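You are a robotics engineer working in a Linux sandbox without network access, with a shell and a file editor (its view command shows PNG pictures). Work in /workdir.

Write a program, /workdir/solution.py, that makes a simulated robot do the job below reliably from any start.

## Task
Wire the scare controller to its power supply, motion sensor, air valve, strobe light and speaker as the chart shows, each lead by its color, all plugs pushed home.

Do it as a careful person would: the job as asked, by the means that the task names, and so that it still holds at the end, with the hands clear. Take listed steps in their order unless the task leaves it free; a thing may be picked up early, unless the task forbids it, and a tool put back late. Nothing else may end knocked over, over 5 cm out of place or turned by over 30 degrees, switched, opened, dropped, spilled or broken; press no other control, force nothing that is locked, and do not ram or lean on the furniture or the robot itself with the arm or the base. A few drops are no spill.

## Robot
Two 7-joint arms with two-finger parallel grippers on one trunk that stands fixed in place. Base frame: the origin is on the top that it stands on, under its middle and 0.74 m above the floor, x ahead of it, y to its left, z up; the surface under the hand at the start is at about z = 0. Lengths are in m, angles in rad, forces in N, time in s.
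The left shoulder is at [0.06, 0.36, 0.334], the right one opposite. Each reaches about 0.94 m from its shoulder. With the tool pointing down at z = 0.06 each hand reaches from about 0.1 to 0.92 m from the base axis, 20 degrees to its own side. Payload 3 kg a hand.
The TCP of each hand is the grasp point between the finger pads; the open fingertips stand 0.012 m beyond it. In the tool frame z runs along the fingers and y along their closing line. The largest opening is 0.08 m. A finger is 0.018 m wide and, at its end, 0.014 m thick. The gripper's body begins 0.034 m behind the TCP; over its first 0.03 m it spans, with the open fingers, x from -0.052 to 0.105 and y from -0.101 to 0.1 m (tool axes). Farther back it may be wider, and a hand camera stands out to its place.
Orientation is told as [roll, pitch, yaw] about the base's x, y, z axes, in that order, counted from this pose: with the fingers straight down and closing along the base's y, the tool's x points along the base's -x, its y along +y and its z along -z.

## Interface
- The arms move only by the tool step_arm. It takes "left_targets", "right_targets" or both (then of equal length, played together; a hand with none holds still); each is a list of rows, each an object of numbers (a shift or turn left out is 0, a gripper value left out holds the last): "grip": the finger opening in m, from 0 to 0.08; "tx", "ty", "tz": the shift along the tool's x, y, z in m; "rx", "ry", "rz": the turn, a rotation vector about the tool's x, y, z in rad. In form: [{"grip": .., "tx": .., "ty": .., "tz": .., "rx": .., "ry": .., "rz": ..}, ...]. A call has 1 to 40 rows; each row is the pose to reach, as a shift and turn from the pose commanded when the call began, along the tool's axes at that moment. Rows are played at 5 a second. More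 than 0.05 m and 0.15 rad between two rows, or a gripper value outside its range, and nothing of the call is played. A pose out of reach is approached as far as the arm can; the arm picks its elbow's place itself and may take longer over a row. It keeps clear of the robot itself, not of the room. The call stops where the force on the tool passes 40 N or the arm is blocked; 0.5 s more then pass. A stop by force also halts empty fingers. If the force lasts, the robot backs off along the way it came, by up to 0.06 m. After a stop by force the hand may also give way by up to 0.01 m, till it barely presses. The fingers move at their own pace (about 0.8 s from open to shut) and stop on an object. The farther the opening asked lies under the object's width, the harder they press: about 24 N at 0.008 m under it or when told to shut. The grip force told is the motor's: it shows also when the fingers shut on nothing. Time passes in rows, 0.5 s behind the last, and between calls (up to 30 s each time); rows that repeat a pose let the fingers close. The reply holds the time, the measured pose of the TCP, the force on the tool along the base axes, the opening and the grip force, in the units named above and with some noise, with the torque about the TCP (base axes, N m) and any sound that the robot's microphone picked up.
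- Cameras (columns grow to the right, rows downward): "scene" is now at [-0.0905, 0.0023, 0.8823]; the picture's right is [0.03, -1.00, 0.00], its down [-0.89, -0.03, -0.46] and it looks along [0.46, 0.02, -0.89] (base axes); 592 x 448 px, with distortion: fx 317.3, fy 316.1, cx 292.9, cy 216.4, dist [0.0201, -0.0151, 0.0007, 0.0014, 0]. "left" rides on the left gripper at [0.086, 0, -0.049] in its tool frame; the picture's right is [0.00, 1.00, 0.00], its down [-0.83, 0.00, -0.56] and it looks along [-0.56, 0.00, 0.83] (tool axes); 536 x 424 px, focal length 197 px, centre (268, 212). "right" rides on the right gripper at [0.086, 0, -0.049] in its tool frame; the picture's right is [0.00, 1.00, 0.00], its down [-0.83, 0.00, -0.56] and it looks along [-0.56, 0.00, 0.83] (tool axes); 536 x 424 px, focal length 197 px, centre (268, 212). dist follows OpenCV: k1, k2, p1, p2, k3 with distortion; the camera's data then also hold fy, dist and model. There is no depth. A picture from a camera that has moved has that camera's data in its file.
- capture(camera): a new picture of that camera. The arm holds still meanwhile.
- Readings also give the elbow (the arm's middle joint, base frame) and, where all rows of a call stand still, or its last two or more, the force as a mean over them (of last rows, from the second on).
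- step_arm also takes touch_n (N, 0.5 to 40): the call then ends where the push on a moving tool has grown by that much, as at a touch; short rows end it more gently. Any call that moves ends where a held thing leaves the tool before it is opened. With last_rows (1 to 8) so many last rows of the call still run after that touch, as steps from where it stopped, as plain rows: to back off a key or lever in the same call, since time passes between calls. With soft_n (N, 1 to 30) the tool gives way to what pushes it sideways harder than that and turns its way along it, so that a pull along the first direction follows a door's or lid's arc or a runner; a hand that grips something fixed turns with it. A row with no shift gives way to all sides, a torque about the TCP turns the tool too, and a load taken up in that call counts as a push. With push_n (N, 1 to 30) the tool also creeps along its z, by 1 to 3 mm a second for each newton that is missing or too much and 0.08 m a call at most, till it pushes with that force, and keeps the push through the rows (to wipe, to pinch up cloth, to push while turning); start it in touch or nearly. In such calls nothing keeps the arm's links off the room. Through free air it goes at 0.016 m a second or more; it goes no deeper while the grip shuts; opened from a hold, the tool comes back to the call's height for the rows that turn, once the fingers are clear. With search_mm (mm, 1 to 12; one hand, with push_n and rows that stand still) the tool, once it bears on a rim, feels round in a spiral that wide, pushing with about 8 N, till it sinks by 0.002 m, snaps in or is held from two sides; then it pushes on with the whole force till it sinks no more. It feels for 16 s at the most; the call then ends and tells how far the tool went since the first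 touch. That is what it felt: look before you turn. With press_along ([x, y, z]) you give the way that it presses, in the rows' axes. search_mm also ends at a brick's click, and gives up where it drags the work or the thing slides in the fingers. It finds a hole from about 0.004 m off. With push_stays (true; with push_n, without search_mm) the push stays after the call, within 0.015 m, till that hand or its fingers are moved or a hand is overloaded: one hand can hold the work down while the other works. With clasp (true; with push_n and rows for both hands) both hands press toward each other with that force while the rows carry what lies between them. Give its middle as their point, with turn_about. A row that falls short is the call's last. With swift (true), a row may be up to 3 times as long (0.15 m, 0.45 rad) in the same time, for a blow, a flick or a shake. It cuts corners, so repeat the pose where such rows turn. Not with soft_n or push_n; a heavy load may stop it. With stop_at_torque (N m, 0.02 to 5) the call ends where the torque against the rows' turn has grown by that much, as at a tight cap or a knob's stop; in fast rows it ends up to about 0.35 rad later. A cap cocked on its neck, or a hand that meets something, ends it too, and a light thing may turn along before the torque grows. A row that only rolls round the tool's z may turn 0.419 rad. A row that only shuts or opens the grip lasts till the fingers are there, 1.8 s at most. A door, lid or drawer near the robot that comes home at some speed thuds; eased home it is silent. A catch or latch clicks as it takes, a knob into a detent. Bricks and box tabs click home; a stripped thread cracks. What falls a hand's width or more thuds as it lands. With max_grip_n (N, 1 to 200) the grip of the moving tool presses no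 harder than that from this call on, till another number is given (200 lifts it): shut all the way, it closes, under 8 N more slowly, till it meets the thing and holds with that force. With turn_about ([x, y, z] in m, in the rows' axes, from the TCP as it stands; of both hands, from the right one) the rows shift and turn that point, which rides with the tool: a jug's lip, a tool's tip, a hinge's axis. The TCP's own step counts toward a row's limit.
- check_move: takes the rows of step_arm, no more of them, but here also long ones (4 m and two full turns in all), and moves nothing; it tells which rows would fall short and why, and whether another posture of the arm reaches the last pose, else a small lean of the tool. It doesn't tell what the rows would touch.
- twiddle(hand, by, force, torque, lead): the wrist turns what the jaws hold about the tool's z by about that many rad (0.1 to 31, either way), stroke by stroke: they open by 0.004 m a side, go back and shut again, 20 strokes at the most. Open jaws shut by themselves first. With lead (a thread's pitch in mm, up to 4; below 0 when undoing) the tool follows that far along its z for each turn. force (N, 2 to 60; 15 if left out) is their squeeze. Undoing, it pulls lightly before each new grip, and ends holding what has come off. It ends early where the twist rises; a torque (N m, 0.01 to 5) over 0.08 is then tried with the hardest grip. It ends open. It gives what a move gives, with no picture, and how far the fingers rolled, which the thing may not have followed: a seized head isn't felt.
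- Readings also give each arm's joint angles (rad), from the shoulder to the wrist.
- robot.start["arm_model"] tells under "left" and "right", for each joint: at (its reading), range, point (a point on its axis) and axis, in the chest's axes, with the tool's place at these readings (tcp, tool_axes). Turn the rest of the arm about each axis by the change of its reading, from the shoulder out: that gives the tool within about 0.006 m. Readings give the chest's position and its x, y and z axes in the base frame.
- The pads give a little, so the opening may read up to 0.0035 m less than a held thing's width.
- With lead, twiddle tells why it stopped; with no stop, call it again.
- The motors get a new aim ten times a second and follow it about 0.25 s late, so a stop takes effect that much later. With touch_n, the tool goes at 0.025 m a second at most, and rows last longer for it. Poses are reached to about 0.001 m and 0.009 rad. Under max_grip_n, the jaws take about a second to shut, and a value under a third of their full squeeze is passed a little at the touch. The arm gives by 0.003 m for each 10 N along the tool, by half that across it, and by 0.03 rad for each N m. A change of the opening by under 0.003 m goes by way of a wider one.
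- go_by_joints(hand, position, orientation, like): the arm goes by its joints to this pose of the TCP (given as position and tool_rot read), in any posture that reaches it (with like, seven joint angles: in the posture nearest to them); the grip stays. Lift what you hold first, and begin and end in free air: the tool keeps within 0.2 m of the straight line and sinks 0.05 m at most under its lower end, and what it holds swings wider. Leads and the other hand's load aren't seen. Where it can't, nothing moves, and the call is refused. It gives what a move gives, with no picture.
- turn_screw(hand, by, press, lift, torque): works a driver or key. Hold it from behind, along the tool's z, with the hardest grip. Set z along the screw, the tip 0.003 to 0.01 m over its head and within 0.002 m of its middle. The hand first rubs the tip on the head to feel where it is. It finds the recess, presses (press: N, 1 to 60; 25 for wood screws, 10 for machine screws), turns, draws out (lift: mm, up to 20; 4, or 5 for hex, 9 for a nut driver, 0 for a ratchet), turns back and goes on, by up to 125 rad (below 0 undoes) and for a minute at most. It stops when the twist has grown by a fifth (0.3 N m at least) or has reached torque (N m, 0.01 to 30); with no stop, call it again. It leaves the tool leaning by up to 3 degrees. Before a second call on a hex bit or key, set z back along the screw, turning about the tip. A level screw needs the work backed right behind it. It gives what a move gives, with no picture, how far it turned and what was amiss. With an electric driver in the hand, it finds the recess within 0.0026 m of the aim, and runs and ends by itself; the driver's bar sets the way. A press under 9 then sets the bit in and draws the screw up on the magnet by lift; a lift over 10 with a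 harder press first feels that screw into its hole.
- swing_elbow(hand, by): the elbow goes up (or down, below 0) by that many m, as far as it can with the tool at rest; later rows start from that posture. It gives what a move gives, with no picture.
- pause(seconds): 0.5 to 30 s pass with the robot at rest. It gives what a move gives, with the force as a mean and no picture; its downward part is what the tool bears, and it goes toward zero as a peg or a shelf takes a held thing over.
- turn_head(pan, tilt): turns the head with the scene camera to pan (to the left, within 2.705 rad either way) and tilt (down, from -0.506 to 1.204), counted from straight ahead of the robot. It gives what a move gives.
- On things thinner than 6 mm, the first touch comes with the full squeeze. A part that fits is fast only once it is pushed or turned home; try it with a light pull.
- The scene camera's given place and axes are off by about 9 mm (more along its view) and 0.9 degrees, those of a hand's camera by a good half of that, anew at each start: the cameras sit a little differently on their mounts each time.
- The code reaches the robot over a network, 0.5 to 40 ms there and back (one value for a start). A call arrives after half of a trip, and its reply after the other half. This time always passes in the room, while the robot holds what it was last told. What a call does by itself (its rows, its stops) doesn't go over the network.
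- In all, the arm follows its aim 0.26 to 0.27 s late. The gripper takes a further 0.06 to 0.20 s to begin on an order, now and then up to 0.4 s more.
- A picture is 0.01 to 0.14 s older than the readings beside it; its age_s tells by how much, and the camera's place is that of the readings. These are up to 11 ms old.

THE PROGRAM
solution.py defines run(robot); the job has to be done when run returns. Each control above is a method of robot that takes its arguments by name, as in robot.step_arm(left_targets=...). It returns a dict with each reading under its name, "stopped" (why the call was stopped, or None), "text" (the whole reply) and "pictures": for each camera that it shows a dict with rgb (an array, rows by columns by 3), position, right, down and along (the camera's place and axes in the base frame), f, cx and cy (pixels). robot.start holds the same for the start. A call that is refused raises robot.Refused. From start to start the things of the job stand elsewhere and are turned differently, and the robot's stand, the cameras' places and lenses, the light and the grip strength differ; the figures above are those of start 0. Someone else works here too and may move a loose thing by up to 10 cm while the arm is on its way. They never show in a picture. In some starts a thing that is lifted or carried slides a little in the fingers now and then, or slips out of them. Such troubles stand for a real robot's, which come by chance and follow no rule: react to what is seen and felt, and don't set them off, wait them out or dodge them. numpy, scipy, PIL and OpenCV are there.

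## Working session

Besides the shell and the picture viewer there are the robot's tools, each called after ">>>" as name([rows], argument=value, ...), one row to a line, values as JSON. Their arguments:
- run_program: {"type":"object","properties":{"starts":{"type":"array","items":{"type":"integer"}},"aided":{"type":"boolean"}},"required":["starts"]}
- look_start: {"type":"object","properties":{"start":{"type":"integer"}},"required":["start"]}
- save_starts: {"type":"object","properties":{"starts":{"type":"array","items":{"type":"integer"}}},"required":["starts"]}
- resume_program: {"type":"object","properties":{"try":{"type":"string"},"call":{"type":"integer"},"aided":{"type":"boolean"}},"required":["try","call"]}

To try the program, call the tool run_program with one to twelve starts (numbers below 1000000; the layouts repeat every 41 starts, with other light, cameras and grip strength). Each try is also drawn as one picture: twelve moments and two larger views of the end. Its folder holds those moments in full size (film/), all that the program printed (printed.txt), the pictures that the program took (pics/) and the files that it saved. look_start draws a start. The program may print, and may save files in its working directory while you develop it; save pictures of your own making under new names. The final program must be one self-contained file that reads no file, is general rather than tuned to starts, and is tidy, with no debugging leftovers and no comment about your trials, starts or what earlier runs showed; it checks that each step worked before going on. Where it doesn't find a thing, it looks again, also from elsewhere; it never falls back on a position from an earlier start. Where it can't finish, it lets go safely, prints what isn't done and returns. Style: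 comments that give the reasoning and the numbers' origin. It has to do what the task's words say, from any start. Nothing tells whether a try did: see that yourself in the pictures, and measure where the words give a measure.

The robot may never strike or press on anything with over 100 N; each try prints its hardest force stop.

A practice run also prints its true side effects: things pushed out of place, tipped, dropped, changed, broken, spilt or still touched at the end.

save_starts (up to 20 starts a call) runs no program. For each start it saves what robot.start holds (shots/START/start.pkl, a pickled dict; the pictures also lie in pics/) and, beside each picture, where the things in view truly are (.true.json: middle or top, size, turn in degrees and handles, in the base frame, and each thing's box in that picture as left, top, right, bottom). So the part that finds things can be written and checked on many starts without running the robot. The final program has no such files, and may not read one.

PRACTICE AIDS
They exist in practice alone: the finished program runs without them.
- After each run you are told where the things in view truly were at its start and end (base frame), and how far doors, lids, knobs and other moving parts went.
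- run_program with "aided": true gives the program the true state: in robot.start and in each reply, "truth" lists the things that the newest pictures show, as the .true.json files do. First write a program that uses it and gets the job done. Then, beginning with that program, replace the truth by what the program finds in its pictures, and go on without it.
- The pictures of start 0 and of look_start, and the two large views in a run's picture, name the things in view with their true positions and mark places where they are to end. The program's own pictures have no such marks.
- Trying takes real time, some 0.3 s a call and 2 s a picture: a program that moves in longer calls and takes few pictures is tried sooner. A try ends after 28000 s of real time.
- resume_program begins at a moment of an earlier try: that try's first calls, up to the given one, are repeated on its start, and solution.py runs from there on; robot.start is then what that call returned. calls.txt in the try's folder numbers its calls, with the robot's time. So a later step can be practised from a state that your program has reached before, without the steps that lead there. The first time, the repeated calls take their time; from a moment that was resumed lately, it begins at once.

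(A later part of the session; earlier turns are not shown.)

View /workdir/tmp/a.png

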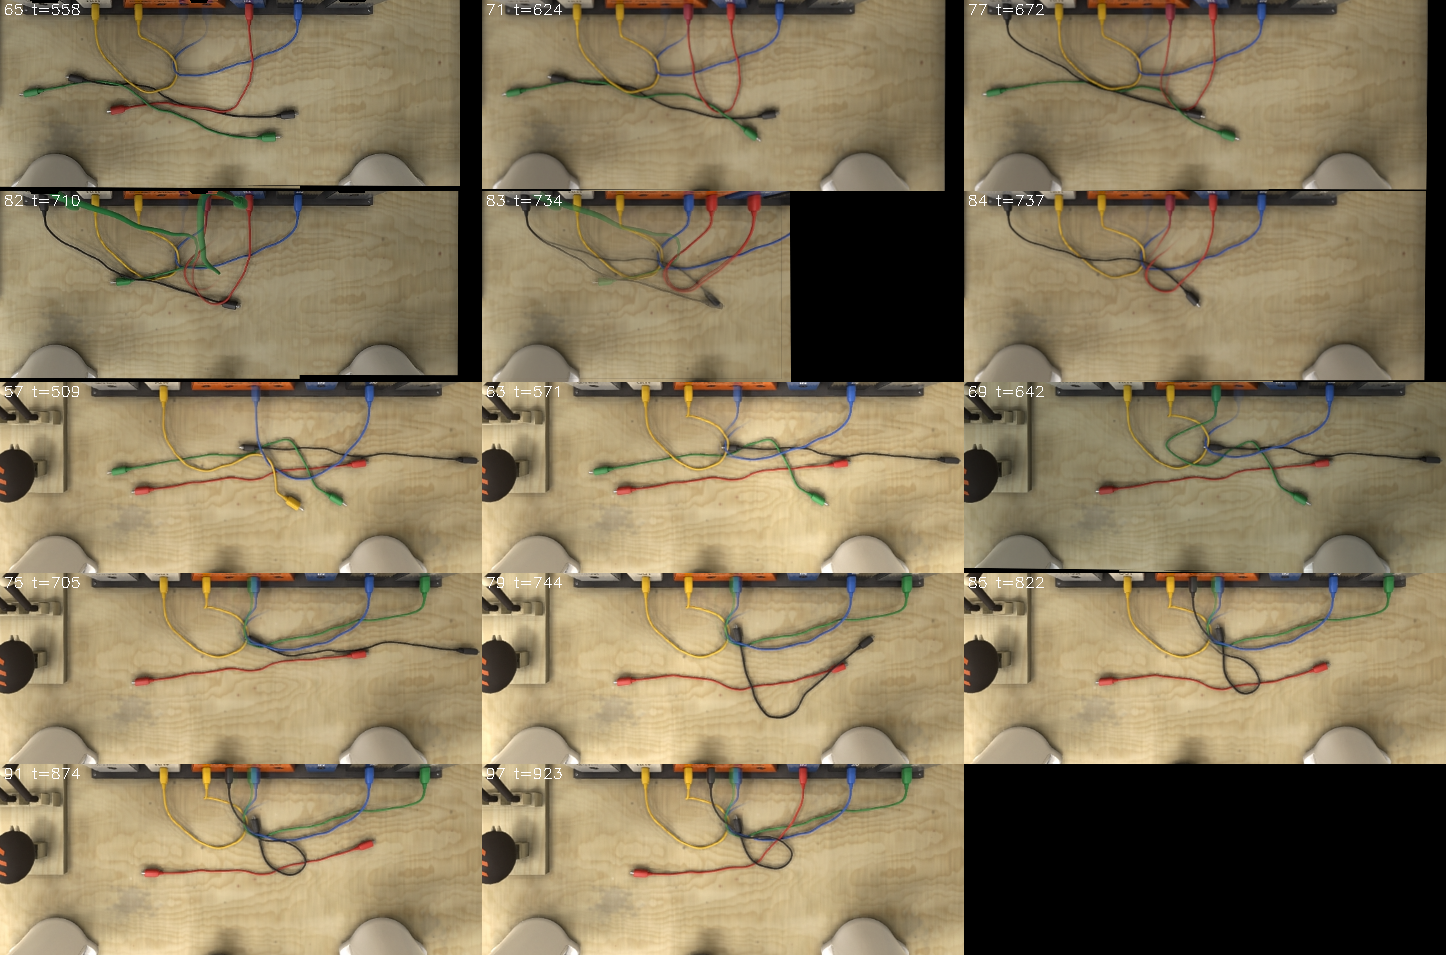

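```bash
cd /workdir/dev; wc -l p*.py; cat build.sh; cat p5_hand.py
```

```text
  176 p1_geom.py
   98 p2_board.py
  196 p3_leads.py
  162 p4_bench.py
  216 p5_hand.py
  426 p6_plan.py
  561 p7_job.py
 1835 total
cd /workdir/dev
cat p1_geom.py p2_board.py p3_leads.py p4_bench.py p5_hand.py p6_plan.py p7_job.py > all.py
if [ "$1" = final ]; then grep -v -E '^\s*(dbg|note)\(|# dbg\(' all.py > ../solution.py; else cat all.py harness.py > ../solution.py; fi
python3 -m py_compile ../solution.py


# ---------------------------------------------------------------- moving
LEAN = 0.26          # lifts the hand's front over the devices, and keeps its camera off the bench
CARRY_Z = 0.105      # the hand and a held plug pass over the devices
HIGH_Z = 0.22        # a move by joints may sink 0.05 m and tilt; the devices are 0.112 m high
SNAG_N = 4.0         # a lead weighs next to nothing, and 7.5 N pull a plug out of its socket


class Trouble(Exception):
    """A step did not work out; the bench is looked at anew."""


class Hand:
    """One arm.  Every move is reckoned from the measured pose, so errors don't add up."""

    def __init__(self, job, name, side):
        self.job, self.robot, self.name, self.side = job, job.robot, name, side
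        self.mount = np.zeros(6)
        self.yaw = 0.0                   # counted on through half turns, like the wrist joint
        self.elbow_room = False

    def read(self, what):
        return np.array(self.job.reading[f"{self.name}_{what}"], float)

    @property
    def pose(self):
        yaw, roll, pitch = Rotation.from_euler("xyz", self.read("tool_rot")).as_euler("ZXY")
        return make_pose(self.read("position"), self.yaw + wrap(yaw - self.yaw), -pitch, roll)

    @property
    def width(self):
        return float(self.read("gripper_width"))

    @property
    def holding(self):
        return self.width > 0.001 and self.read("grasp_force") > 3.0

    @property
    def elbow_out(self):
        return self.side * (self.read("elbow") - shoulder(self.side))[1]

    @staticmethod
    def wrist(pose):
        return pose[:3] - 0.207 * tool_axes(pose)[:, 2]

    def span(self, pose):
        """From the shoulder to the last but one joint, which lies 0.088 m aside of the wrist."""
        x, y, z = (self.wrist(pose) - shoulder(self.side)) @ tool_axes(pose)
        return np.hypot(np.hypot(x, y) - 0.088, z)

    def roll(self, pose):
        """About how far the last joint is turned in."""
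        arm = self.wrist(pose) - shoulder(self.side)
        return self.side * (np.arctan2(arm[1], arm[0]) - pose[3])

    def crowding(self, pose):
        """The shift that gives the wrist enough room beside the other arm's shoulder."""
        away = (self.wrist(pose) - shoulder(-self.side)) * [1, 1, 0]
        return away * max(0.19 / np.linalg.norm(away) - 1, 0.0)

    def reaches(self, pose, margin=0.0):
        """A quick judgement from the arm's model: the elbow's range gives spans of 0.213 to
        0.719 m, and the last joint rolls from -2.08 to 3.65 rad.  Under 0.25 m or -1.9 rad, and
        sooner if the hand leans far, the arm helps itself by swinging its elbow out."""
        span, roll = self.span(pose), self.roll(pose)
        least_span, least_roll = 0.25 + 0.5 * max(pose[4] - LEAN, 0.0), -1.9
        if self.elbow_room:
            least_span, least_roll = 0.235, max(-2.4, -1.7 - 15 * (span - 0.235))
        return least_span + margin < span < 0.715 - margin and least_roll < roll < 3.4

    def strain(self, pose):
        """A cost for poses that fold the arm or its wrist tightly, or crowd the other arm."""
        return (0.5 * (self.span(pose) < 0.3) + 0.5 * (self.roll(pose) < -1.9)
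                + 20 * np.linalg.norm(self.crowding(pose)))

    def rows(self, poses, grip=None):
        start = self.pose
        axes = tool_axes(start)
        rows = []
        for pose in poses:
            shift = axes.T @ (pose[:3] - start[:3])
            turn = Rotation.from_matrix(axes.T @ tool_axes(pose)).as_rotvec()
            row = dict(zip(("tx", "ty", "tz", "rx", "ry", "rz"), map(float, np.r_[shift, turn])))
            if grip is not None:
                row["grip"] = float(grip)
            rows.append(row)
        return {self.name + "_targets": rows}

    def eased(self, pose):
        """On its way high over the bench, the hand leans back where the arm would fold tightly."""
        tight = 0.0 if self.elbow_room else max(0.262 - self.span(pose), 0.0)
        return pose - [0, 0, 0, 0, min(6.0 * tight, 0.3) * ramp(pose[2], 0.06, 0.085), 0]

    def path(self, waypoints, step, turn):
        def between(stations, slack):
            poses = [self.pose]
            for pose in stations:
                shift, spin = np.linalg.norm((pose - poses[-1]).reshape(2, 3), axis=1)
                count = np.ceil(max(shift / step, spin / turn, 1) / slack)
                poses += list(np.linspace(poses[-1], pose, int(count) + 1)[1:])
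            return poses[1:]

        return between(map(self.eased, between(waypoints, 1.0)), 1.07)

    def can_follow(self, *waypoints):
        try:
            reply = self.robot.check_move(**self.rows(self.path(waypoints, 0.25, 1.0)))
        except self.robot.Refused:
            return False
        return "fall short" not in reply["text"]

    def play(self, poses, grip=None, **options):
        """One call; tells whether it ran to its end."""
        reply = self.job.reading = self.robot.step_arm(**self.rows(poses, grip), **options)
        self.yaw = poses[-1][3]
        self.yaw = self.pose[3]
        return not reply["stopped"] and "out of reach" not in reply["text"]

    def try_move(self, *waypoints, grip=None, step=0.04, hold=0, **options):
        poses = self.path(waypoints, step, 0.125)
        poses += [poses[-1]] * hold
        while poses:
            changes = np.diff([self.pose, *poses], axis=0).reshape(-1, 2, 3)
            moved, turned = np.cumsum(np.linalg.norm(changes, axis=2), axis=0).T
            # A call has 40 rows at most, and its rotation vectors must stay under half a turn.
            count = min(40, np.searchsorted(turned, 2.7))
            if not self.elbow_room:
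                # The elbow may stray as far as the wrist goes.  Beside the wall it is looked
                # after every little while, and set upright again.
                if self.elbow_out > 0.05 and self.pose[2] > 0.075:
                    note("swing", round(self.elbow_out, 2))
                    self.job.reading = self.robot.swing_elbow(hand=self.name, by=0.1)
                room = max(0.12 - self.elbow_out, 0.06)
                count = min(count, max(np.searchsorted(moved + 0.2 * turned, room), 2))
            if not self.play(poses[:count], grip, **options):
                return False
            poses = poses[count:]
        return True

    def move(self, *waypoints, **options):
        if not self.try_move(*waypoints, **options):
            raise Trouble(self.job.reading["stopped"] or "a pose is out of reach")

    def rise(self):
        """Lift the hand well clear of the bench; tells whether it is up.  A loop of cable may
        cling to the fingers: then they follow its pull a little, so that it drops off."""
        for limit in SNAG_N * np.array([1, 1, 1, 2, 4, 7]):
            if self.pose[2] >= HIGH_Z - 0.01:
                break
            self.try_move(shifted(self.pose, [0.0, 0.0, 0.02]),
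                          at_height(shifted(self.pose, self.crowding(self.pose)), HIGH_Z),
                          touch_n=float(limit))
            if not (self.job.reading["stopped"] and self.job.board):
                break
            pull = self.read("ft_force") * [1, 1, 0]
            note("hooked", self.pose[:3].round(2), pull)
            slack = shifted(self.pose, 0.04 * pull / (np.linalg.norm(pull) + 1.0))
            if Obstacles(self.job.board, self.job.filled).gap(slack, self.width) > 0.003:
                self.try_move(slack, hold=3, touch_n=2 * SNAG_N)
        return self.pose[2] >= HIGH_Z - 0.01

    def travel(self, pose):
        """Go to a pose high over the bench and arrive with the elbow upright.  Left to
        itself, the elbow wanders from move to move, and in time it would meet the wall."""
        if not self.rise():
            note("cannot rise")
            self.try_move(at_height(pose, self.pose[2] + 0.15))
        inward = -self.roll(make_pose(pose[:3]))
        turn = Rotation.from_matrix(tool_axes(pose) @ DOWN).as_euler("xyz")
        try:
            self.job.reading = self.robot.go_by_joints(
                hand=self.name, position=pose[:3].tolist(), orientation=turn.tolist(),
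                like=[inward, 0.3, 0.0, 1.9, 0.0, 1.2, inward])
            self.yaw = pose[3]
        except self.robot.Refused:
            note("go_by_joints refused")
            self.move(pose)
        if self.job.reading["stopped"]:
            raise Trouble(self.job.reading["stopped"])

    def lower(self, pose, touch_n=4.0):
        """Go down the last bit gently; gives how far above the pose the hand has ended."""
        creep = [shifted(pose, [0.0, 0.0, 0.001 * mm]) for mm in range(4, -1, -1)]
        self.try_move(*creep, step=0.0025, touch_n=touch_n)
        return self.pose[2] - pose[2]

    def press(self, direction, force, **options):
        along = direction @ tool_axes(self.pose)
        self.play([self.pose] * 5, push_n=force, press_along=along.tolist(), **options)

    def grip(self, opening):
        if not self.play([self.pose], opening):              # a stop halts the fingers too
            self.play([self.pose], opening)

    def withdraw(self, opening):
        """Leave a plug in its socket.  A press leaves the arm's aim some 7 mm ahead of the
        hand, and the next move makes up for that: so this one must lead away from the device."""
        self.grip(opening)
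        back = shifted(self.pose, -0.009 * heading(self.job.board.yaw))
        self.move(shifted(back, [0.0, 0.0, 0.003]), at_height(back, CARRY_Z + 0.01), step=0.025)

    def look(self):
        view = View(self.robot.capture(camera=self.name)["pictures"][self.name], self.mount)
        pose, inner = self.pose, self.width / 2
        for side in (1, -1):             # the pads are dark, and they mirror any plug's colour
            finger = ((-0.0095, 0.0095), (side * (inner - 0.001), side * (inner + 0.015)),
                      (-0.034, 0.0125))
            view.mark(view.blind, pose[:3] + box_corners(finger) @ tool_axes(pose).T)
        view.dark |= view.blind
        board = self.job.board
        for box in (PLATE, DEVICES):
            view.mark(view.dark, board.to_base(box_corners(box)))
        for socket in self.job.filled:
            view.mark(view.blind, board.to_base(SOCKETS[socket] + box_corners(SEATED_PLUG)))
        return view
```

```bash
cd /workdir/dev; cat p7_job.py
```

```text
# ---------------------------------------------------------------- the job
DOWNWARD = -0.594    # at this lean the hand's camera looks straight down
HOME_N = 20.0        # a plug that is well in line goes home with 9 N
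ALL_SOCKETS = frozenset(range(len(SOCKETS)))


class Job:
    def __init__(self, robot):
        self.robot, self.reading = robot, robot.start
        self.hands = [Hand(self, "left", 1), Hand(self, "right", -1)]
        self.hand = None                 # the one at work; the other waits up at its side
        self.board = self.wiring = self.ways = None
        self.colour = None               # of the lead that is being dealt with
        self.taken_at = None             # the pose in which the held lead was picked up
        self.awkward = []                # the kinds of grasp that went wrong, and where
        self.tried = set()               # the sockets to which a plug has been brought,
        self.filled = set()              # those in which it sits,
        self.felt = set()                # those checked by touch since a lead was last moved,
        self.caught = set()              # and those whose plug is known to lie under a lead
        self.mishaps = collections.Counter()
        # For each socket, the grasps that have failed on its plug where that lies now.
        self.failures = collections.defaultdict(collections.Counter)

    # ---- getting about
    def over_board(self, x, y, z, yaw=0.0, lean=0.0):
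        return make_pose(self.board.to_base([x, y, z]), self.board.yaw + yaw, lean)

    def park(self, hand):
        if hand.pose[1] * hand.side < 0.0:
            hand.travel(make_pose([0.42, 0.06 * hand.side, 0.30]))
        hand.travel(make_pose([0.50, 0.33 * hand.side, 0.55]))

    def use(self, hand):
        """Only one arm at a time is over the bench, mostly on the other's side: there it has
        room to lean and turn, while close to its own base it has not."""
        if hand is not self.hand:
            if self.hand:
                self.park(self.hand)
            self.hand = hand
            hand.travel(make_pose([0.42, 0.06 * hand.side, 0.30]))

    def look_from(self, pose, hold=2):
        self.hand.try_move(pose, grip=0.08, hold=hold)
        return self.hand.look()

    # ---- learning the place
    def find_board(self):
        for hand in self.hands:
            self.park(hand)
        self.board = rough_board(View(self.robot.start["pictures"]["scene"]))
        for pan in (0.0, 0.4, -0.4):
            if self.board is None:
                self.reading = self.robot.turn_head(pan=pan, tilt=1.05)
                picture = self.robot.capture(camera="scene")["pictures"]["scene"]
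                self.board = rough_board(View(picture))
        if self.board is None:
            raise Trouble("the controller is not in sight")

    def sight_board(self, earlier, nudge):
        """Measure the board and this hand's camera mount on the empty sockets; gives the
        sightings.  A mount's shift shows only when the hand turns, hence the slanted views."""
        side, sightings = -self.hand.side, []
        for x, y, *rest in ((-0.05, 0.0, 0.15, 0.0, 0.2),
                            (-0.03, 0.04 * side, 0.115, -0.7 * side, 0.35),
                            (-0.10, 0.0, 0.11, 0.0, -0.2),
                            (-0.03, -0.04 * side, 0.115, 0.7 * side, 0.35),
                            (-0.04, 0.21 * side - 0.03, 0.11, 0.0, 0.3)):
            view = self.look_from(self.over_board(x - abs(nudge), y + nudge, *rest), hold=3)
            if not sightings:
                self.board = rough_board(view) or self.board
            sockets = sight_sockets(view, self.board, rough=not sightings)
            if len(sockets) >= 3:
                sightings.append((self.hand.name, view.picture, sockets))
                self.board, mounts = adjust(self.board, earlier + sightings)
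                dbg("sockets", list(sockets), self.board.origin, self.board.yaw, mounts[self.hand.name] * 1000)
                for hand in self.hands:
                    hand.mount = mounts[hand.name]
            elif not sightings:
                break                    # the other views are too low for a rough board
        return sightings

    def calibrate(self):
        sightings = []
        for hand in self.hands:
            hand.elbow_room = self.board.from_base(shoulder(hand.side))[1] > WALL_Y + 0.4
            self.use(hand)
            for nudge in (0.0, 0.015, -0.015, 0.03):
                hand.mount = np.zeros(6)
                fresh = self.sight_board(sightings, nudge)
                if len(fresh) >= 4:
                    break
                note("calibrating again")
                hand.rise()
            else:
                raise Trouble("too few sockets were seen to measure the board")
            sightings += fresh
            self.read_wiring()
        if self.wiring is None:
            raise Trouble("the chart could not be read")
        self.ways = {socket: ways_to_socket(self.board, socket, self.hands)
                     for socket in ALL_SOCKETS}

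    def read_wiring(self):
        for x, y in ((0.0, 0.0), (0.02, -0.04), (0.02, 0.04), (-0.03, 0.0)):
            if self.wiring is None:
                view = self.look_from(self.over_board(x, y, 0.24, 0.0, 0.7), 0)
                self.wiring = read_chart(view, self.board)

    def colour_of(self, socket):
        return next(colour for colour, sockets in self.wiring.items() if socket in sockets)

    def survey(self):
        """Two views from 0.3 m straight above cover the bench; a vain look shifts the next."""
        nudge = 0.03 * np.sin(2.0 * self.mishaps["look"])
        poses = [self.over_board(-0.03 - abs(nudge), y + nudge, HIGH_Z, 0.0, DOWNWARD)
                 for y in (0.13, -0.22)]
        for pose in poses:
            pose[1] = self.hand.side * max(self.hand.side * pose[1], -0.22)      # within reach
        poses.sort(key=lambda pose: abs(pose[1] - self.hand.pose[1]))
        self.hand.travel(poses[0])
        return [self.look_from(pose) for pose in poses]

    def look_down_on(self, point, first):
        """A view from some 0.2 m straight above the point, by the first hand if it gets there;
        None if neither does."""
        hands = sorted(self.hands, key=lambda hand: hand is not first)
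        for hand, turn, lean in itertools.product(hands, (0.0, 0.8, 1.6), (DOWNWARD, -0.3, 0.0)):
            pose = make_pose(point, -hand.side * turn, lean)
            pose = at_height(shifted(pose, -tool_axes(pose) @ CAMERA), 0.14)
            if (hand.reaches(pose, 0.015) and not hand.strain(pose)
                    and Obstacles(self.board).gap(pose, 0.08) > 0.01):
                self.use(hand)
                return self.look_from(pose)
        return None

    # ---- choosing
    def loose_ends(self, bench, colour):
        """(plug, socket) for the lead's free ends: the left plug goes to the left socket."""
        sockets = [socket for socket in self.wiring[colour] if socket not in self.filled]
        plugs = bench.plugs[colour][:len(sockets)]
        if len(plugs) < len(sockets):
            # A plug is hidden.  It is taken to lie where its cable goes out of sight.
            if plugs:
                start = plugs[0].place([-0.025, 0.0, 0.0])
            elif len(sockets) == 1:
                mate = sum(self.wiring[colour]) - sockets[0]
                start = self.board.entry(mate)
            else:
                start = self.board.to_base(GRID.reshape(-1, 3)[bench.maps[colour].argmax()])
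            course = bench.trace(colour, start)
            if len(course) < 20:
                return []
            dx, dy, _ = course[-1] - course[-10]
            end = Plug(colour, course[-1], turn_z(np.arctan2(dy, dx)))
            plugs = plugs + [end.changed([0.025, 0, 0, 0, 0, 0])]
        return list(zip(sorted(plugs, key=lambda plug: -plug.centre[1]), sockets))

    def fate_of_mate(self, mate, step):
        """What speaks against plugging this end first: past a bend of 0.1 m, the stiff cable
        pushes its other plug away, perhaps to where the hands can hardly take it.  Next to the
        board it would be pushed askew, so from there it is fetched beforehand."""
        before, after = (np.linalg.norm(mate.centre - end)
                         for end in (step.plug.centre, self.board.entry(step.socket)))
        pushed = before - after - 0.10
        return (3.0 * max(pushed, 0.0) + 1.5 * (abs(mate.place([pushed, 0.0, 0.0])[1]) > 0.36)
                + 3.0 * (step.place is None and self.board.depth(mate.centre) < 0.06))

    def overhung(self, points, colour, depth, margin=0.0):
        """Whether this lead would hang over the points, up to this depth, once it is plugged
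        in: it leaves each socket straight ahead, and then bends toward the other."""
        x, y, _ = self.board.from_base(points).T
        inward = [(y - SOCKET_Y[socket]) * way for socket, way in zip(self.wiring[colour], (-1, 1))
                  if socket not in self.filled]
        return (-x < depth) & np.any(abs(np.array(inward) - 0.012) < 0.052 + margin, axis=0)

    def make_room(self, bench, ends):
        """A step that fetches another lead's plug from where the present lead will hang, or
        None.  So near the board, the fingers could hardly get at it afterwards.  This comes
        before any move of the present lead, which thus stays on top."""
        for colour in ends:
            for plug, socket in ends[colour] if colour != self.colour else ():
                tries = self.mishaps[socket, "moved"] + sum(self.failures[socket].values())
                if plug.match and tries < 3 and self.overhung(plug.centre, self.colour, 0.115):
                    step = Planner(self, bench, plug, socket, self.colour).lay_elsewhere()
                    dbg("room", colour, socket, plug.centre, step and (round(float(step.cost), 2), step.grasp.kind, step.grasp.hand.name, step.place))
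                    if step and step.cost < 3.0:
                        return step
        return None

    def choose(self, bench):
        ends = {colour: self.loose_ends(bench, colour) for colour, sockets in self.wiring.items()
                if not self.filled.issuperset(sockets)}

        courses = {colour: bench.course(*(plug for plug, _ in pair))
                   for colour, pair in ends.items() if len(pair) == 2}

        # One lead is finished before the next, unless it keeps giving trouble: taken by turns,
        # they would get braided.  So would a lead that is lifted from under a loose one.  Of
        # the others, the one nearest the board goes first, while no plugs stand out above it.
        def urgency(colour):
            above = [other for other in courses if colour in courses and other != colour
                     and bench.lies_over(courses[other], courses[colour])]
            dbg("above", colour, above)
            depths = [self.board.depth(plug.centre) for plug, _ in ends[colour]]
            return (self.mishaps[colour] // 7, self.filled.isdisjoint(self.wiring[colour]),
                    len(above), colour != self.colour, min(depths, default=1.0))

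        for colour in sorted(ends, key=urgency):
            steps = []
            for plug, socket in ends[colour]:
                planner = Planner(self, bench, plug, socket)
                step = planner.best_step()
                if step:
                    step.cost += sum(self.fate_of_mate(mate, step)
                                     for mate, _ in ends[colour] if mate is not plug)
                    steps.append(step)
                dbg("option", colour, socket, plug.centre, round(np.degrees(plug.yaw)), "m%.2f c%.2f" % (plug.match, plug.covered), "pinned", planner.pinned_at, planner.crossed, step and (round(float(step.cost), 2), step.grasp.kind, step.grasp.hand.name, step.place))
            if steps:
                self.colour = colour
                return self.make_room(bench, ends) or min(steps, key=lambda step: step.cost)
        return None

    def plan(self, views):
        """The next step, or None.  Once leads hang in the air, only a view from straight above
        shows what lies under them, so the choice is thought over again with such views."""
        for looks in range(4):
            bench = Bench(views, self.board)
            step = self.choose(bench)
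            if step:
                things = [(step.plug, 0.15), (step.thing, 0.3)] if self.filled else []
            else:
                things = [(plug, 0.15) for colour in HUES
                          for plug, _ in self.loose_ends(bench, colour)]
            unsure = [thing.centre for thing, most in things
                      if min(view.slant(thing.centre) for view in views) > most]
            if not unsure or looks == 3:
                break
            view = self.look_down_on(unsure[0], step.grasp.hand if step else self.hand)
            if view is None:
                note("no top view")
                break
            views = views + [view]
        return step

    # ---- handling
    def aim(self, step, views):
        """The thing to be taken, as the close views show it."""
        thing = step.thing
        if step.grasp.kind == CABLE:
            patch = patch_of(np.linspace(-0.012, 0.012, 13), np.linspace(-0.008, 0.008, 33))
            own = views[-1].sample(views[-1].shares[thing.colour], thing.place(patch))
            if (own.max(axis=1) > 0.5).mean() < 0.5:
                raise Trouble("the cable is not where it was")
            along, across, _ = patch.reshape(-1, 3).T
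            slope, aside = np.polyfit(along, across, 1, w=own.ravel())
            return thing.changed([0.0, aside, 0.0, 0.0, 0.0, np.clip(slope, -0.1, 0.1)])
        # One view can't tell height from distance; two, from different heights, can.
        spread = (0.003, 0.003, 0.002, 0.2, 0.1, 0.1) if len(views) > 1 else LYING
        guess = Plug(thing.colour, [*thing.centre[:2], 0.0075], turn_z(thing.yaw))
        plug = fit_plug(views, guess, spread)
        dbg("aim", len(views), plug.centre, np.degrees([plug.yaw, np.arcsin(plug.axes[2, 0])]), "m%.2f c%.2f" % (plug.match, plug.covered), truth_near(plug))
        if plug.match < 0.6 or np.linalg.norm(plug.centre - thing.centre) > 0.012:
            raise Trouble("the plug is not where it was")
        plug.centre[2] = max(plug.centre[2], PLUG_HALF_WIDTH)
        return plug

    def check_reach(self, step):
        """Ask the robot itself whether the arm can make the whole step."""
        hand, pose = self.hand, step.grasp.pose(step.thing, step.yaw)
        route = [shifted(pose, [0.0, 0.0, 0.09]), pose]
        if step.place is None:
            held = in_tool_axes(step.thing, pose)
            route += [route[0], self.inspection_pose(step.socket)] + [
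                socket_pose(self.board, step.socket, held, gap, step.roll)
                for gap in (STAND_OFF, -0.003)]
        else:
            route += [step.place, at_height(step.place, CARRY_Z)]
        # Its rows are rotation vectors, which can't tell turns of more than half a circle.
        yaws = np.array(route)[:, 3]
        if max(abs(yaws - hand.pose[3])) > 2.5:
            midway = at_height(route[0], 0.15)
            midway[3] = (min(yaws) + max(yaws)) / 2
            hand.try_move(midway)
        if not hand.can_follow(*route):
            self.failures[step.socket][step.grasp.kind, hand] += 1
            raise Trouble("the arm can't make that move")

    def take(self, step):
        """Come straight down on the thing, looking twice, and shut.  Gives it in tool axes."""
        hand, grasp, thing = self.hand, step.grasp, step.thing
        pose = grasp.pose(thing, step.yaw)
        views, route = [], [at_height(pose, 0.13)]
        for height in (0.09, 0.032):
            hand.move(*route, shifted(pose, [0.0, 0.0, height]), grip=grasp.opening, hold=2)
            views.append(hand.look())
            thing = self.aim(step, views)
            pose, route = grasp.pose(thing, step.yaw), []
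        hand.move(shifted(pose, [0.0, 0.0, 0.017]))
        # A cable or a plug's ends give the fingers only 3 or 4 mm to hold: these go by touch.
        deeper = 0.002 if grasp.kind in (ALONG, CABLE) else 0.0
        above = hand.lower(shifted(pose, [0.0, 0.0, -deeper]), 3.0) - deeper
        least, most = HELD_WIDTH[grasp.kind]
        if grasp.kind == CABLE and 0.0025 < above < 0.005:
            # A finger stands on another cable; this one may lie high enough all the same.
            note("high hold")
            hand.move(shifted(hand.pose, [0.0, 0.0, 0.0005]))
        elif above > 0.003:
            raise Trouble("a finger landed on something")
        if grasp.kind == CABLE and np.linalg.norm(thing.centre - step.plug.centre) < 0.04:
            most = 0.016                 # the sleeve will do as well
        self.felt.clear()
        hand.grip(0.0)
        held = in_tool_axes(thing, hand.pose)
        # Turning between the pads, a plug may wedge against the board: the hand gives way.
        force = hand.read("ft_force")
        if np.linalg.norm(force[:2]) > SNAG_N:
            note("wedged", force)
            hand.try_move(shifted(hand.pose, 0.001 * np.r_[np.clip(force[:2], -15, 15), 2.0]))
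        if not least < hand.width < most:
            raise Trouble(f"the fingers shut to {hand.width:.4f} m")
        self.taken_at = hand.pose
        return held

    def try_carry(self, step, *waypoints, **options):
        """Move with the lead in hand, slowly enough to stop when it snags on another; tells
        whether it got through.  A lead that keeps snagging is in the end drawn a little harder,
        even if that loosens a plug, which is then pressed home again."""
        limit = SNAG_N + np.clip(2.0 * self.mishaps[step.socket, "snag"] - 2.0, 0.0, 6.0)
        if self.hand.try_move(*waypoints, step=0.02, touch_n=float(limit), **options):
            return True
        if "force on the tool" not in (self.reading["stopped"] or ""):
            raise Trouble(self.reading["stopped"] or "a pose is out of reach")
        return False

    def carry(self, step, *waypoints, **options):
        if not self.try_carry(step, *waypoints, **options):
            self.caught.add(step.socket)
            self.mishaps[step.socket, "snag"] += 1
            raise Trouble("it snagged on something")

    def lay_down(self, step):
        hand, lift = self.hand, step.grasp.lift
        self.mishaps[step.socket, "moved"] += 1
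        self.caught.discard(step.socket)
        if step.grasp.kind != CABLE:
            self.carry(step, shifted(hand.pose, lift), shifted(step.place, lift))
        elif not self.try_carry(step, shifted(hand.pose, lift), shifted(step.place, lift)):
            # Going low, the fingers may have run into a lead that hangs: they step over it.
            note("stepping over")
            height = hand.pose[2] + 0.03
            back = shifted(hand.pose, 0.1 * (self.taken_at - hand.pose)[:3] * [1, 1, 0])
            hand.move(back)
            self.carry(step, at_height(back, height), at_height(step.place, height))
        hand.try_move(shifted(step.place, [0.0, 0.0, 0.014]), step=0.02)
        hand.lower(shifted(step.place, [0.0, 0.0, 0.001]))
        hand.grip(step.grasp.opening)
        self.failures[step.socket].clear()

    def inspection_pose(self, socket, attempt=0):
        """In front of the socket, tipped so that the held plug shows against the bench.  What
        lies there may blur its outline, so each further attempt has another background."""
        y = SOCKET_Y[socket] - 0.035 * attempt * np.copysign(1.0, SOCKET_Y[socket] + 0.01)
        pose = self.over_board(-0.11 - 0.015 * attempt, y, CARRY_Z, 0.0, -0.5)
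        for _ in range(30):
            if self.hand.reaches(pose, 0.005):
                break
            pose[1] -= 0.01 * np.sign(pose[1])
        return pose

    def inspect(self, step, held):
        """How the plug sits between the fingers now (to 0.8 mm and a degree), in tool axes."""
        view, pose = self.hand.look(), self.hand.pose
        axes = tool_axes(pose)
        # The pads centre and square the plug; it can only slide and tip between them.
        tip = np.arctan2(held.axes[2, 0], -held.axes[0, 0])
        square = Rotation.from_euler("y", tip).as_matrix() @ DOWN
        guess = Plug(held.colour, pose[:3] + axes @ (held.centre * [1, 0, 1]), axes @ square)
        plug = fit_plug([view], guess, (0.002, 0.0005, 0.003, 0.2, 0.12, 0.02), held=True)
        dbg("held", held.centre, np.degrees(tip), "prior", truth_near(guess), "seen", truth_near(plug), "m%.2f c%.2f" % (plug.match, plug.covered))
        if plug.covered > 0.12:
            self.caught.add(step.socket)
            raise Trouble("another lead hangs over the plug")
        return in_tool_axes(plug if plug.match > 0.75 else guess, pose)

    def heard_snap(self):
        return any("snap" in sounds for sounds in self.reading["text"].split("heard:")[1:])

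    def push(self, step, held):
        """Push the held plug into the socket; tells whether it was heard to snap in."""
        hand = self.hand

        def at(gap):
            return socket_pose(self.board, step.socket, held, gap, step.roll, tilt)

        # The hand leans as the plug has tipped in it; a socket forgives up to 0.08 rad.
        for tilt in (0.0, 0.04, -0.04, 0.08, -0.08):
            if -0.15 < at(0.0)[4] < 0.55 and Obstacles(self.board).gap(at(0.0), 0.024) > 0.0:
                break
        else:
            raise Trouble("the plug has tipped too far in the fingers")
        # The joints stop a little beyond their aim, so the hand ends 1 mm off, each time in the
        # same way if it goes on in the same direction: it closes in along the pin, in stages.
        self.carry(step, at_height(at(0.04), 0.09), at(0.04))
        hand.move(at(0.03))
        hand.move(at(STAND_OFF))
        self.tried.add(step.socket)
        # The first touch is light: a firm push on the rim would tip the plug in the fingers.
        hand.try_move(at(-0.002), step=0.002, touch_n=5.0)
        dbg("pushed", (at(0)[:3] - hand.pose[:3]) * 1000, self.heard_snap())
        if not hand.holding:
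            raise Trouble("the plug has slipped from the fingers")
        snapped = self.heard_snap()
        hand.press(heading(self.board.yaw), HOME_N, **({} if snapped else {"search_mm": 6.0}))
        dbg("searched", (at(0)[:3] - hand.pose[:3]) * 1000, self.heard_snap())
        if snapped or self.heard_snap():
            return True
        note("missed", ((at(0)[:3] - hand.pose[:3]) * 1000).round())
        hand.try_move(shifted(hand.pose, -0.016 * heading(self.board.yaw)), step=0.005)
        return False

    def plug_in(self, step, held):
        hand = self.hand
        # Drawing back along the cable while lifting keeps it slack.
        route = [shifted(hand.pose, [0.0, 0.0, 0.02]),
                 at_height(shifted(hand.pose, -0.015 * step.thing.axes[:, 0]), CARRY_Z)]
        for attempt in range(3):
            self.carry(step, *route, self.inspection_pose(step.socket, attempt), hold=1)
            held = self.inspect(step, held)
            if self.push(step, held):
                self.filled.add(step.socket)
                self.caught.discard(step.socket)
                self.failures[step.socket].clear()
                hand.withdraw(0.026)
                return
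            if not hand.holding:
                break
            route = [at_height(hand.pose, CARRY_Z)]
        raise Trouble("the plug did not go in")

    def press_home(self, socket):
        """Feel for the plug in this socket and push it home: a tug on a lead can draw a plug
        out by a few millimetres, without a sound and hardly to be seen."""
        ways = self.ways[socket]
        hand, lean = min(ways, key=lambda way: ways[way][1] + abs(way[1] - LEAN)
                         + 0.1 * (way[0] is not self.hand))
        retries = min(self.mishaps[socket, "press"], 2)
        self.mishaps[socket, "press"] += 1
        self.use(hand)
        # Held 5 mm farther back than for plugging in, it has room to be pushed by 10 mm.  If a
        # cable is in the fingers' way, they next come down closer together and farther back.
        opening, back = 0.028 - 0.003 * retries, 0.005 + 0.006 * retries
        pose = socket_pose(self.board, socket, well_held(lean), back, ways[hand, lean][0])
        hand.move(at_height(pose, CARRY_Z), shifted(pose, [0.0, 0.0, 0.018]), grip=opening)
        if hand.lower(pose) > 0.004:
            raise Trouble("a finger landed on something")
        hand.grip(0.0)
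        self.filled.discard(socket)
        if 0.011 < hand.width < 0.020:                       # up to its width across corners
            self.filled.add(socket)
            hand.press(heading(self.board.yaw), HOME_N)
            dbg("pressed", socket, (hand.pose - pose)[:3] * 1000, self.heard_snap())
            if self.heard_snap(): note("reseated", socket)  # dbg(
        else: note("absent", socket)  # dbg(
        self.felt.add(socket)
        del self.mishaps[socket, "press"]
        hand.withdraw(opening)

    def let_go(self):
        """Put a lead that is still held back where it lay, open, and lift the hand clear."""
        hand, spot, self.taken_at = self.hand, self.taken_at, None
        if hand.holding and spot is not None:
            above = shifted(spot, [0.0, 0.0, 0.014])
            at_socket = (hand.pose[2] > 0.04 and self.board.depth(hand.pose[:3]) < 0.07
                         and np.linalg.norm((hand.pose - spot)[:2]) > 0.02)
            height = CARRY_Z if at_socket else max(hand.pose[2], above[2])
            hand.try_move(at_height(hand.pose, height), at_height(spot, height), above,
                          step=0.02, touch_n=3 * SNAG_N)
            hand.lower(at_height(hand.pose, spot[2] + 0.001))
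        if hand.holding:
            hand.grip(min(hand.width + 0.008, 0.08))
        hand.rise()

    def carry_out(self, step):
        note("step", self.reading["clock"], step.thing.colour, step.socket, step.grasp.kind, step.grasp.hand.name[0], "in" if step.place is None else "move", round(step.cost, 2))
        dbg(step.grasp, step.yaw, step.roll)
        try:
            self.use(step.grasp.hand)
            self.check_reach(step)
            held = self.take(step)
            if step.place is None:
                self.plug_in(step, held)
            else:
                self.lay_down(step)
        except (Trouble, self.robot.Refused) as trouble:
            print(f"Once more for the {step.plug.colour} lead: {trouble}")
            self.failures[step.socket][step.grasp.kind] += 1
            self.mishaps[step.plug.colour] += 1
            self.awkward.append((step.grasp.kind, step.thing.centre))

    def work(self):
        """One look at the bench and what follows from it; tells whether anything is left to do."""
        views = self.survey()
        doubtful = [socket for socket in self.tried - self.felt if self.mishaps[socket, "doubt"] < 3
                    and shows_seated(views, self.board, socket, self.colour_of(socket))
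                    != (socket in self.filled)]
        if doubtful: note("doubt", doubtful)  # dbg(
        self.mishaps.update((socket, "doubt") for socket in doubtful)
        if not doubtful and self.filled != ALL_SOCKETS and self.mishaps["look"] < 6:
            step = self.plan(views)
            if step:
                self.carry_out(step)
            else:
                note("no step")
                self.mishaps["look"] += 1
            return True
        # Each hand begins at the far end, so that the other is needed only for the last few.
        sockets = doubtful or [s for s in self.filled - self.felt if self.mishaps[s, "press"] < 3]
        sockets.sort(reverse=self.hand.side > 0)
        for socket in sockets:
            self.press_home(socket)
        return bool(sockets)

    def wire(self):
        for _ in range(80):              # an easy bench takes about 20 rounds
            if enough(self): return  # dbg(
            try:
                if not self.work():
                    return
            except (Trouble, self.robot.Refused) as trouble:
                print(f"Looking again: {trouble}")
            except (ValueError, cv2.error) as error:         # a fit had too little to go on
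                print(f"Looking again, from elsewhere: {error}")
                self.mishaps["look"] += 1
            self.let_go()


def run(robot):
    job = Job(robot)
    try:
        job.find_board()
        job.calibrate()
        job.wire()
    except (Trouble, robot.Refused) as trouble:
        print(f"Stopped: {trouble}")
    try:
        if job.hand:
            job.let_go()
            job.park(job.hand)
    except (Trouble, robot.Refused) as trouble:
        print(f"The arm could not be parked: {trouble}")
    if job.wiring is None:
        print("Not done: no lead has been plugged in.")
        return
    for socket in sorted(ALL_SOCKETS - (job.filled & job.felt)):
        state = "has not been pressed home" if socket in job.filled else "is not plugged in"
        print(f"Not done: the {job.colour_of(socket)} plug for socket {socket + 1} "
              f"from the left {state}.")
    if job.filled & job.felt == ALL_SOCKETS:
        print("All ten plugs sit where the chart shows them, and each was pressed home.")
```

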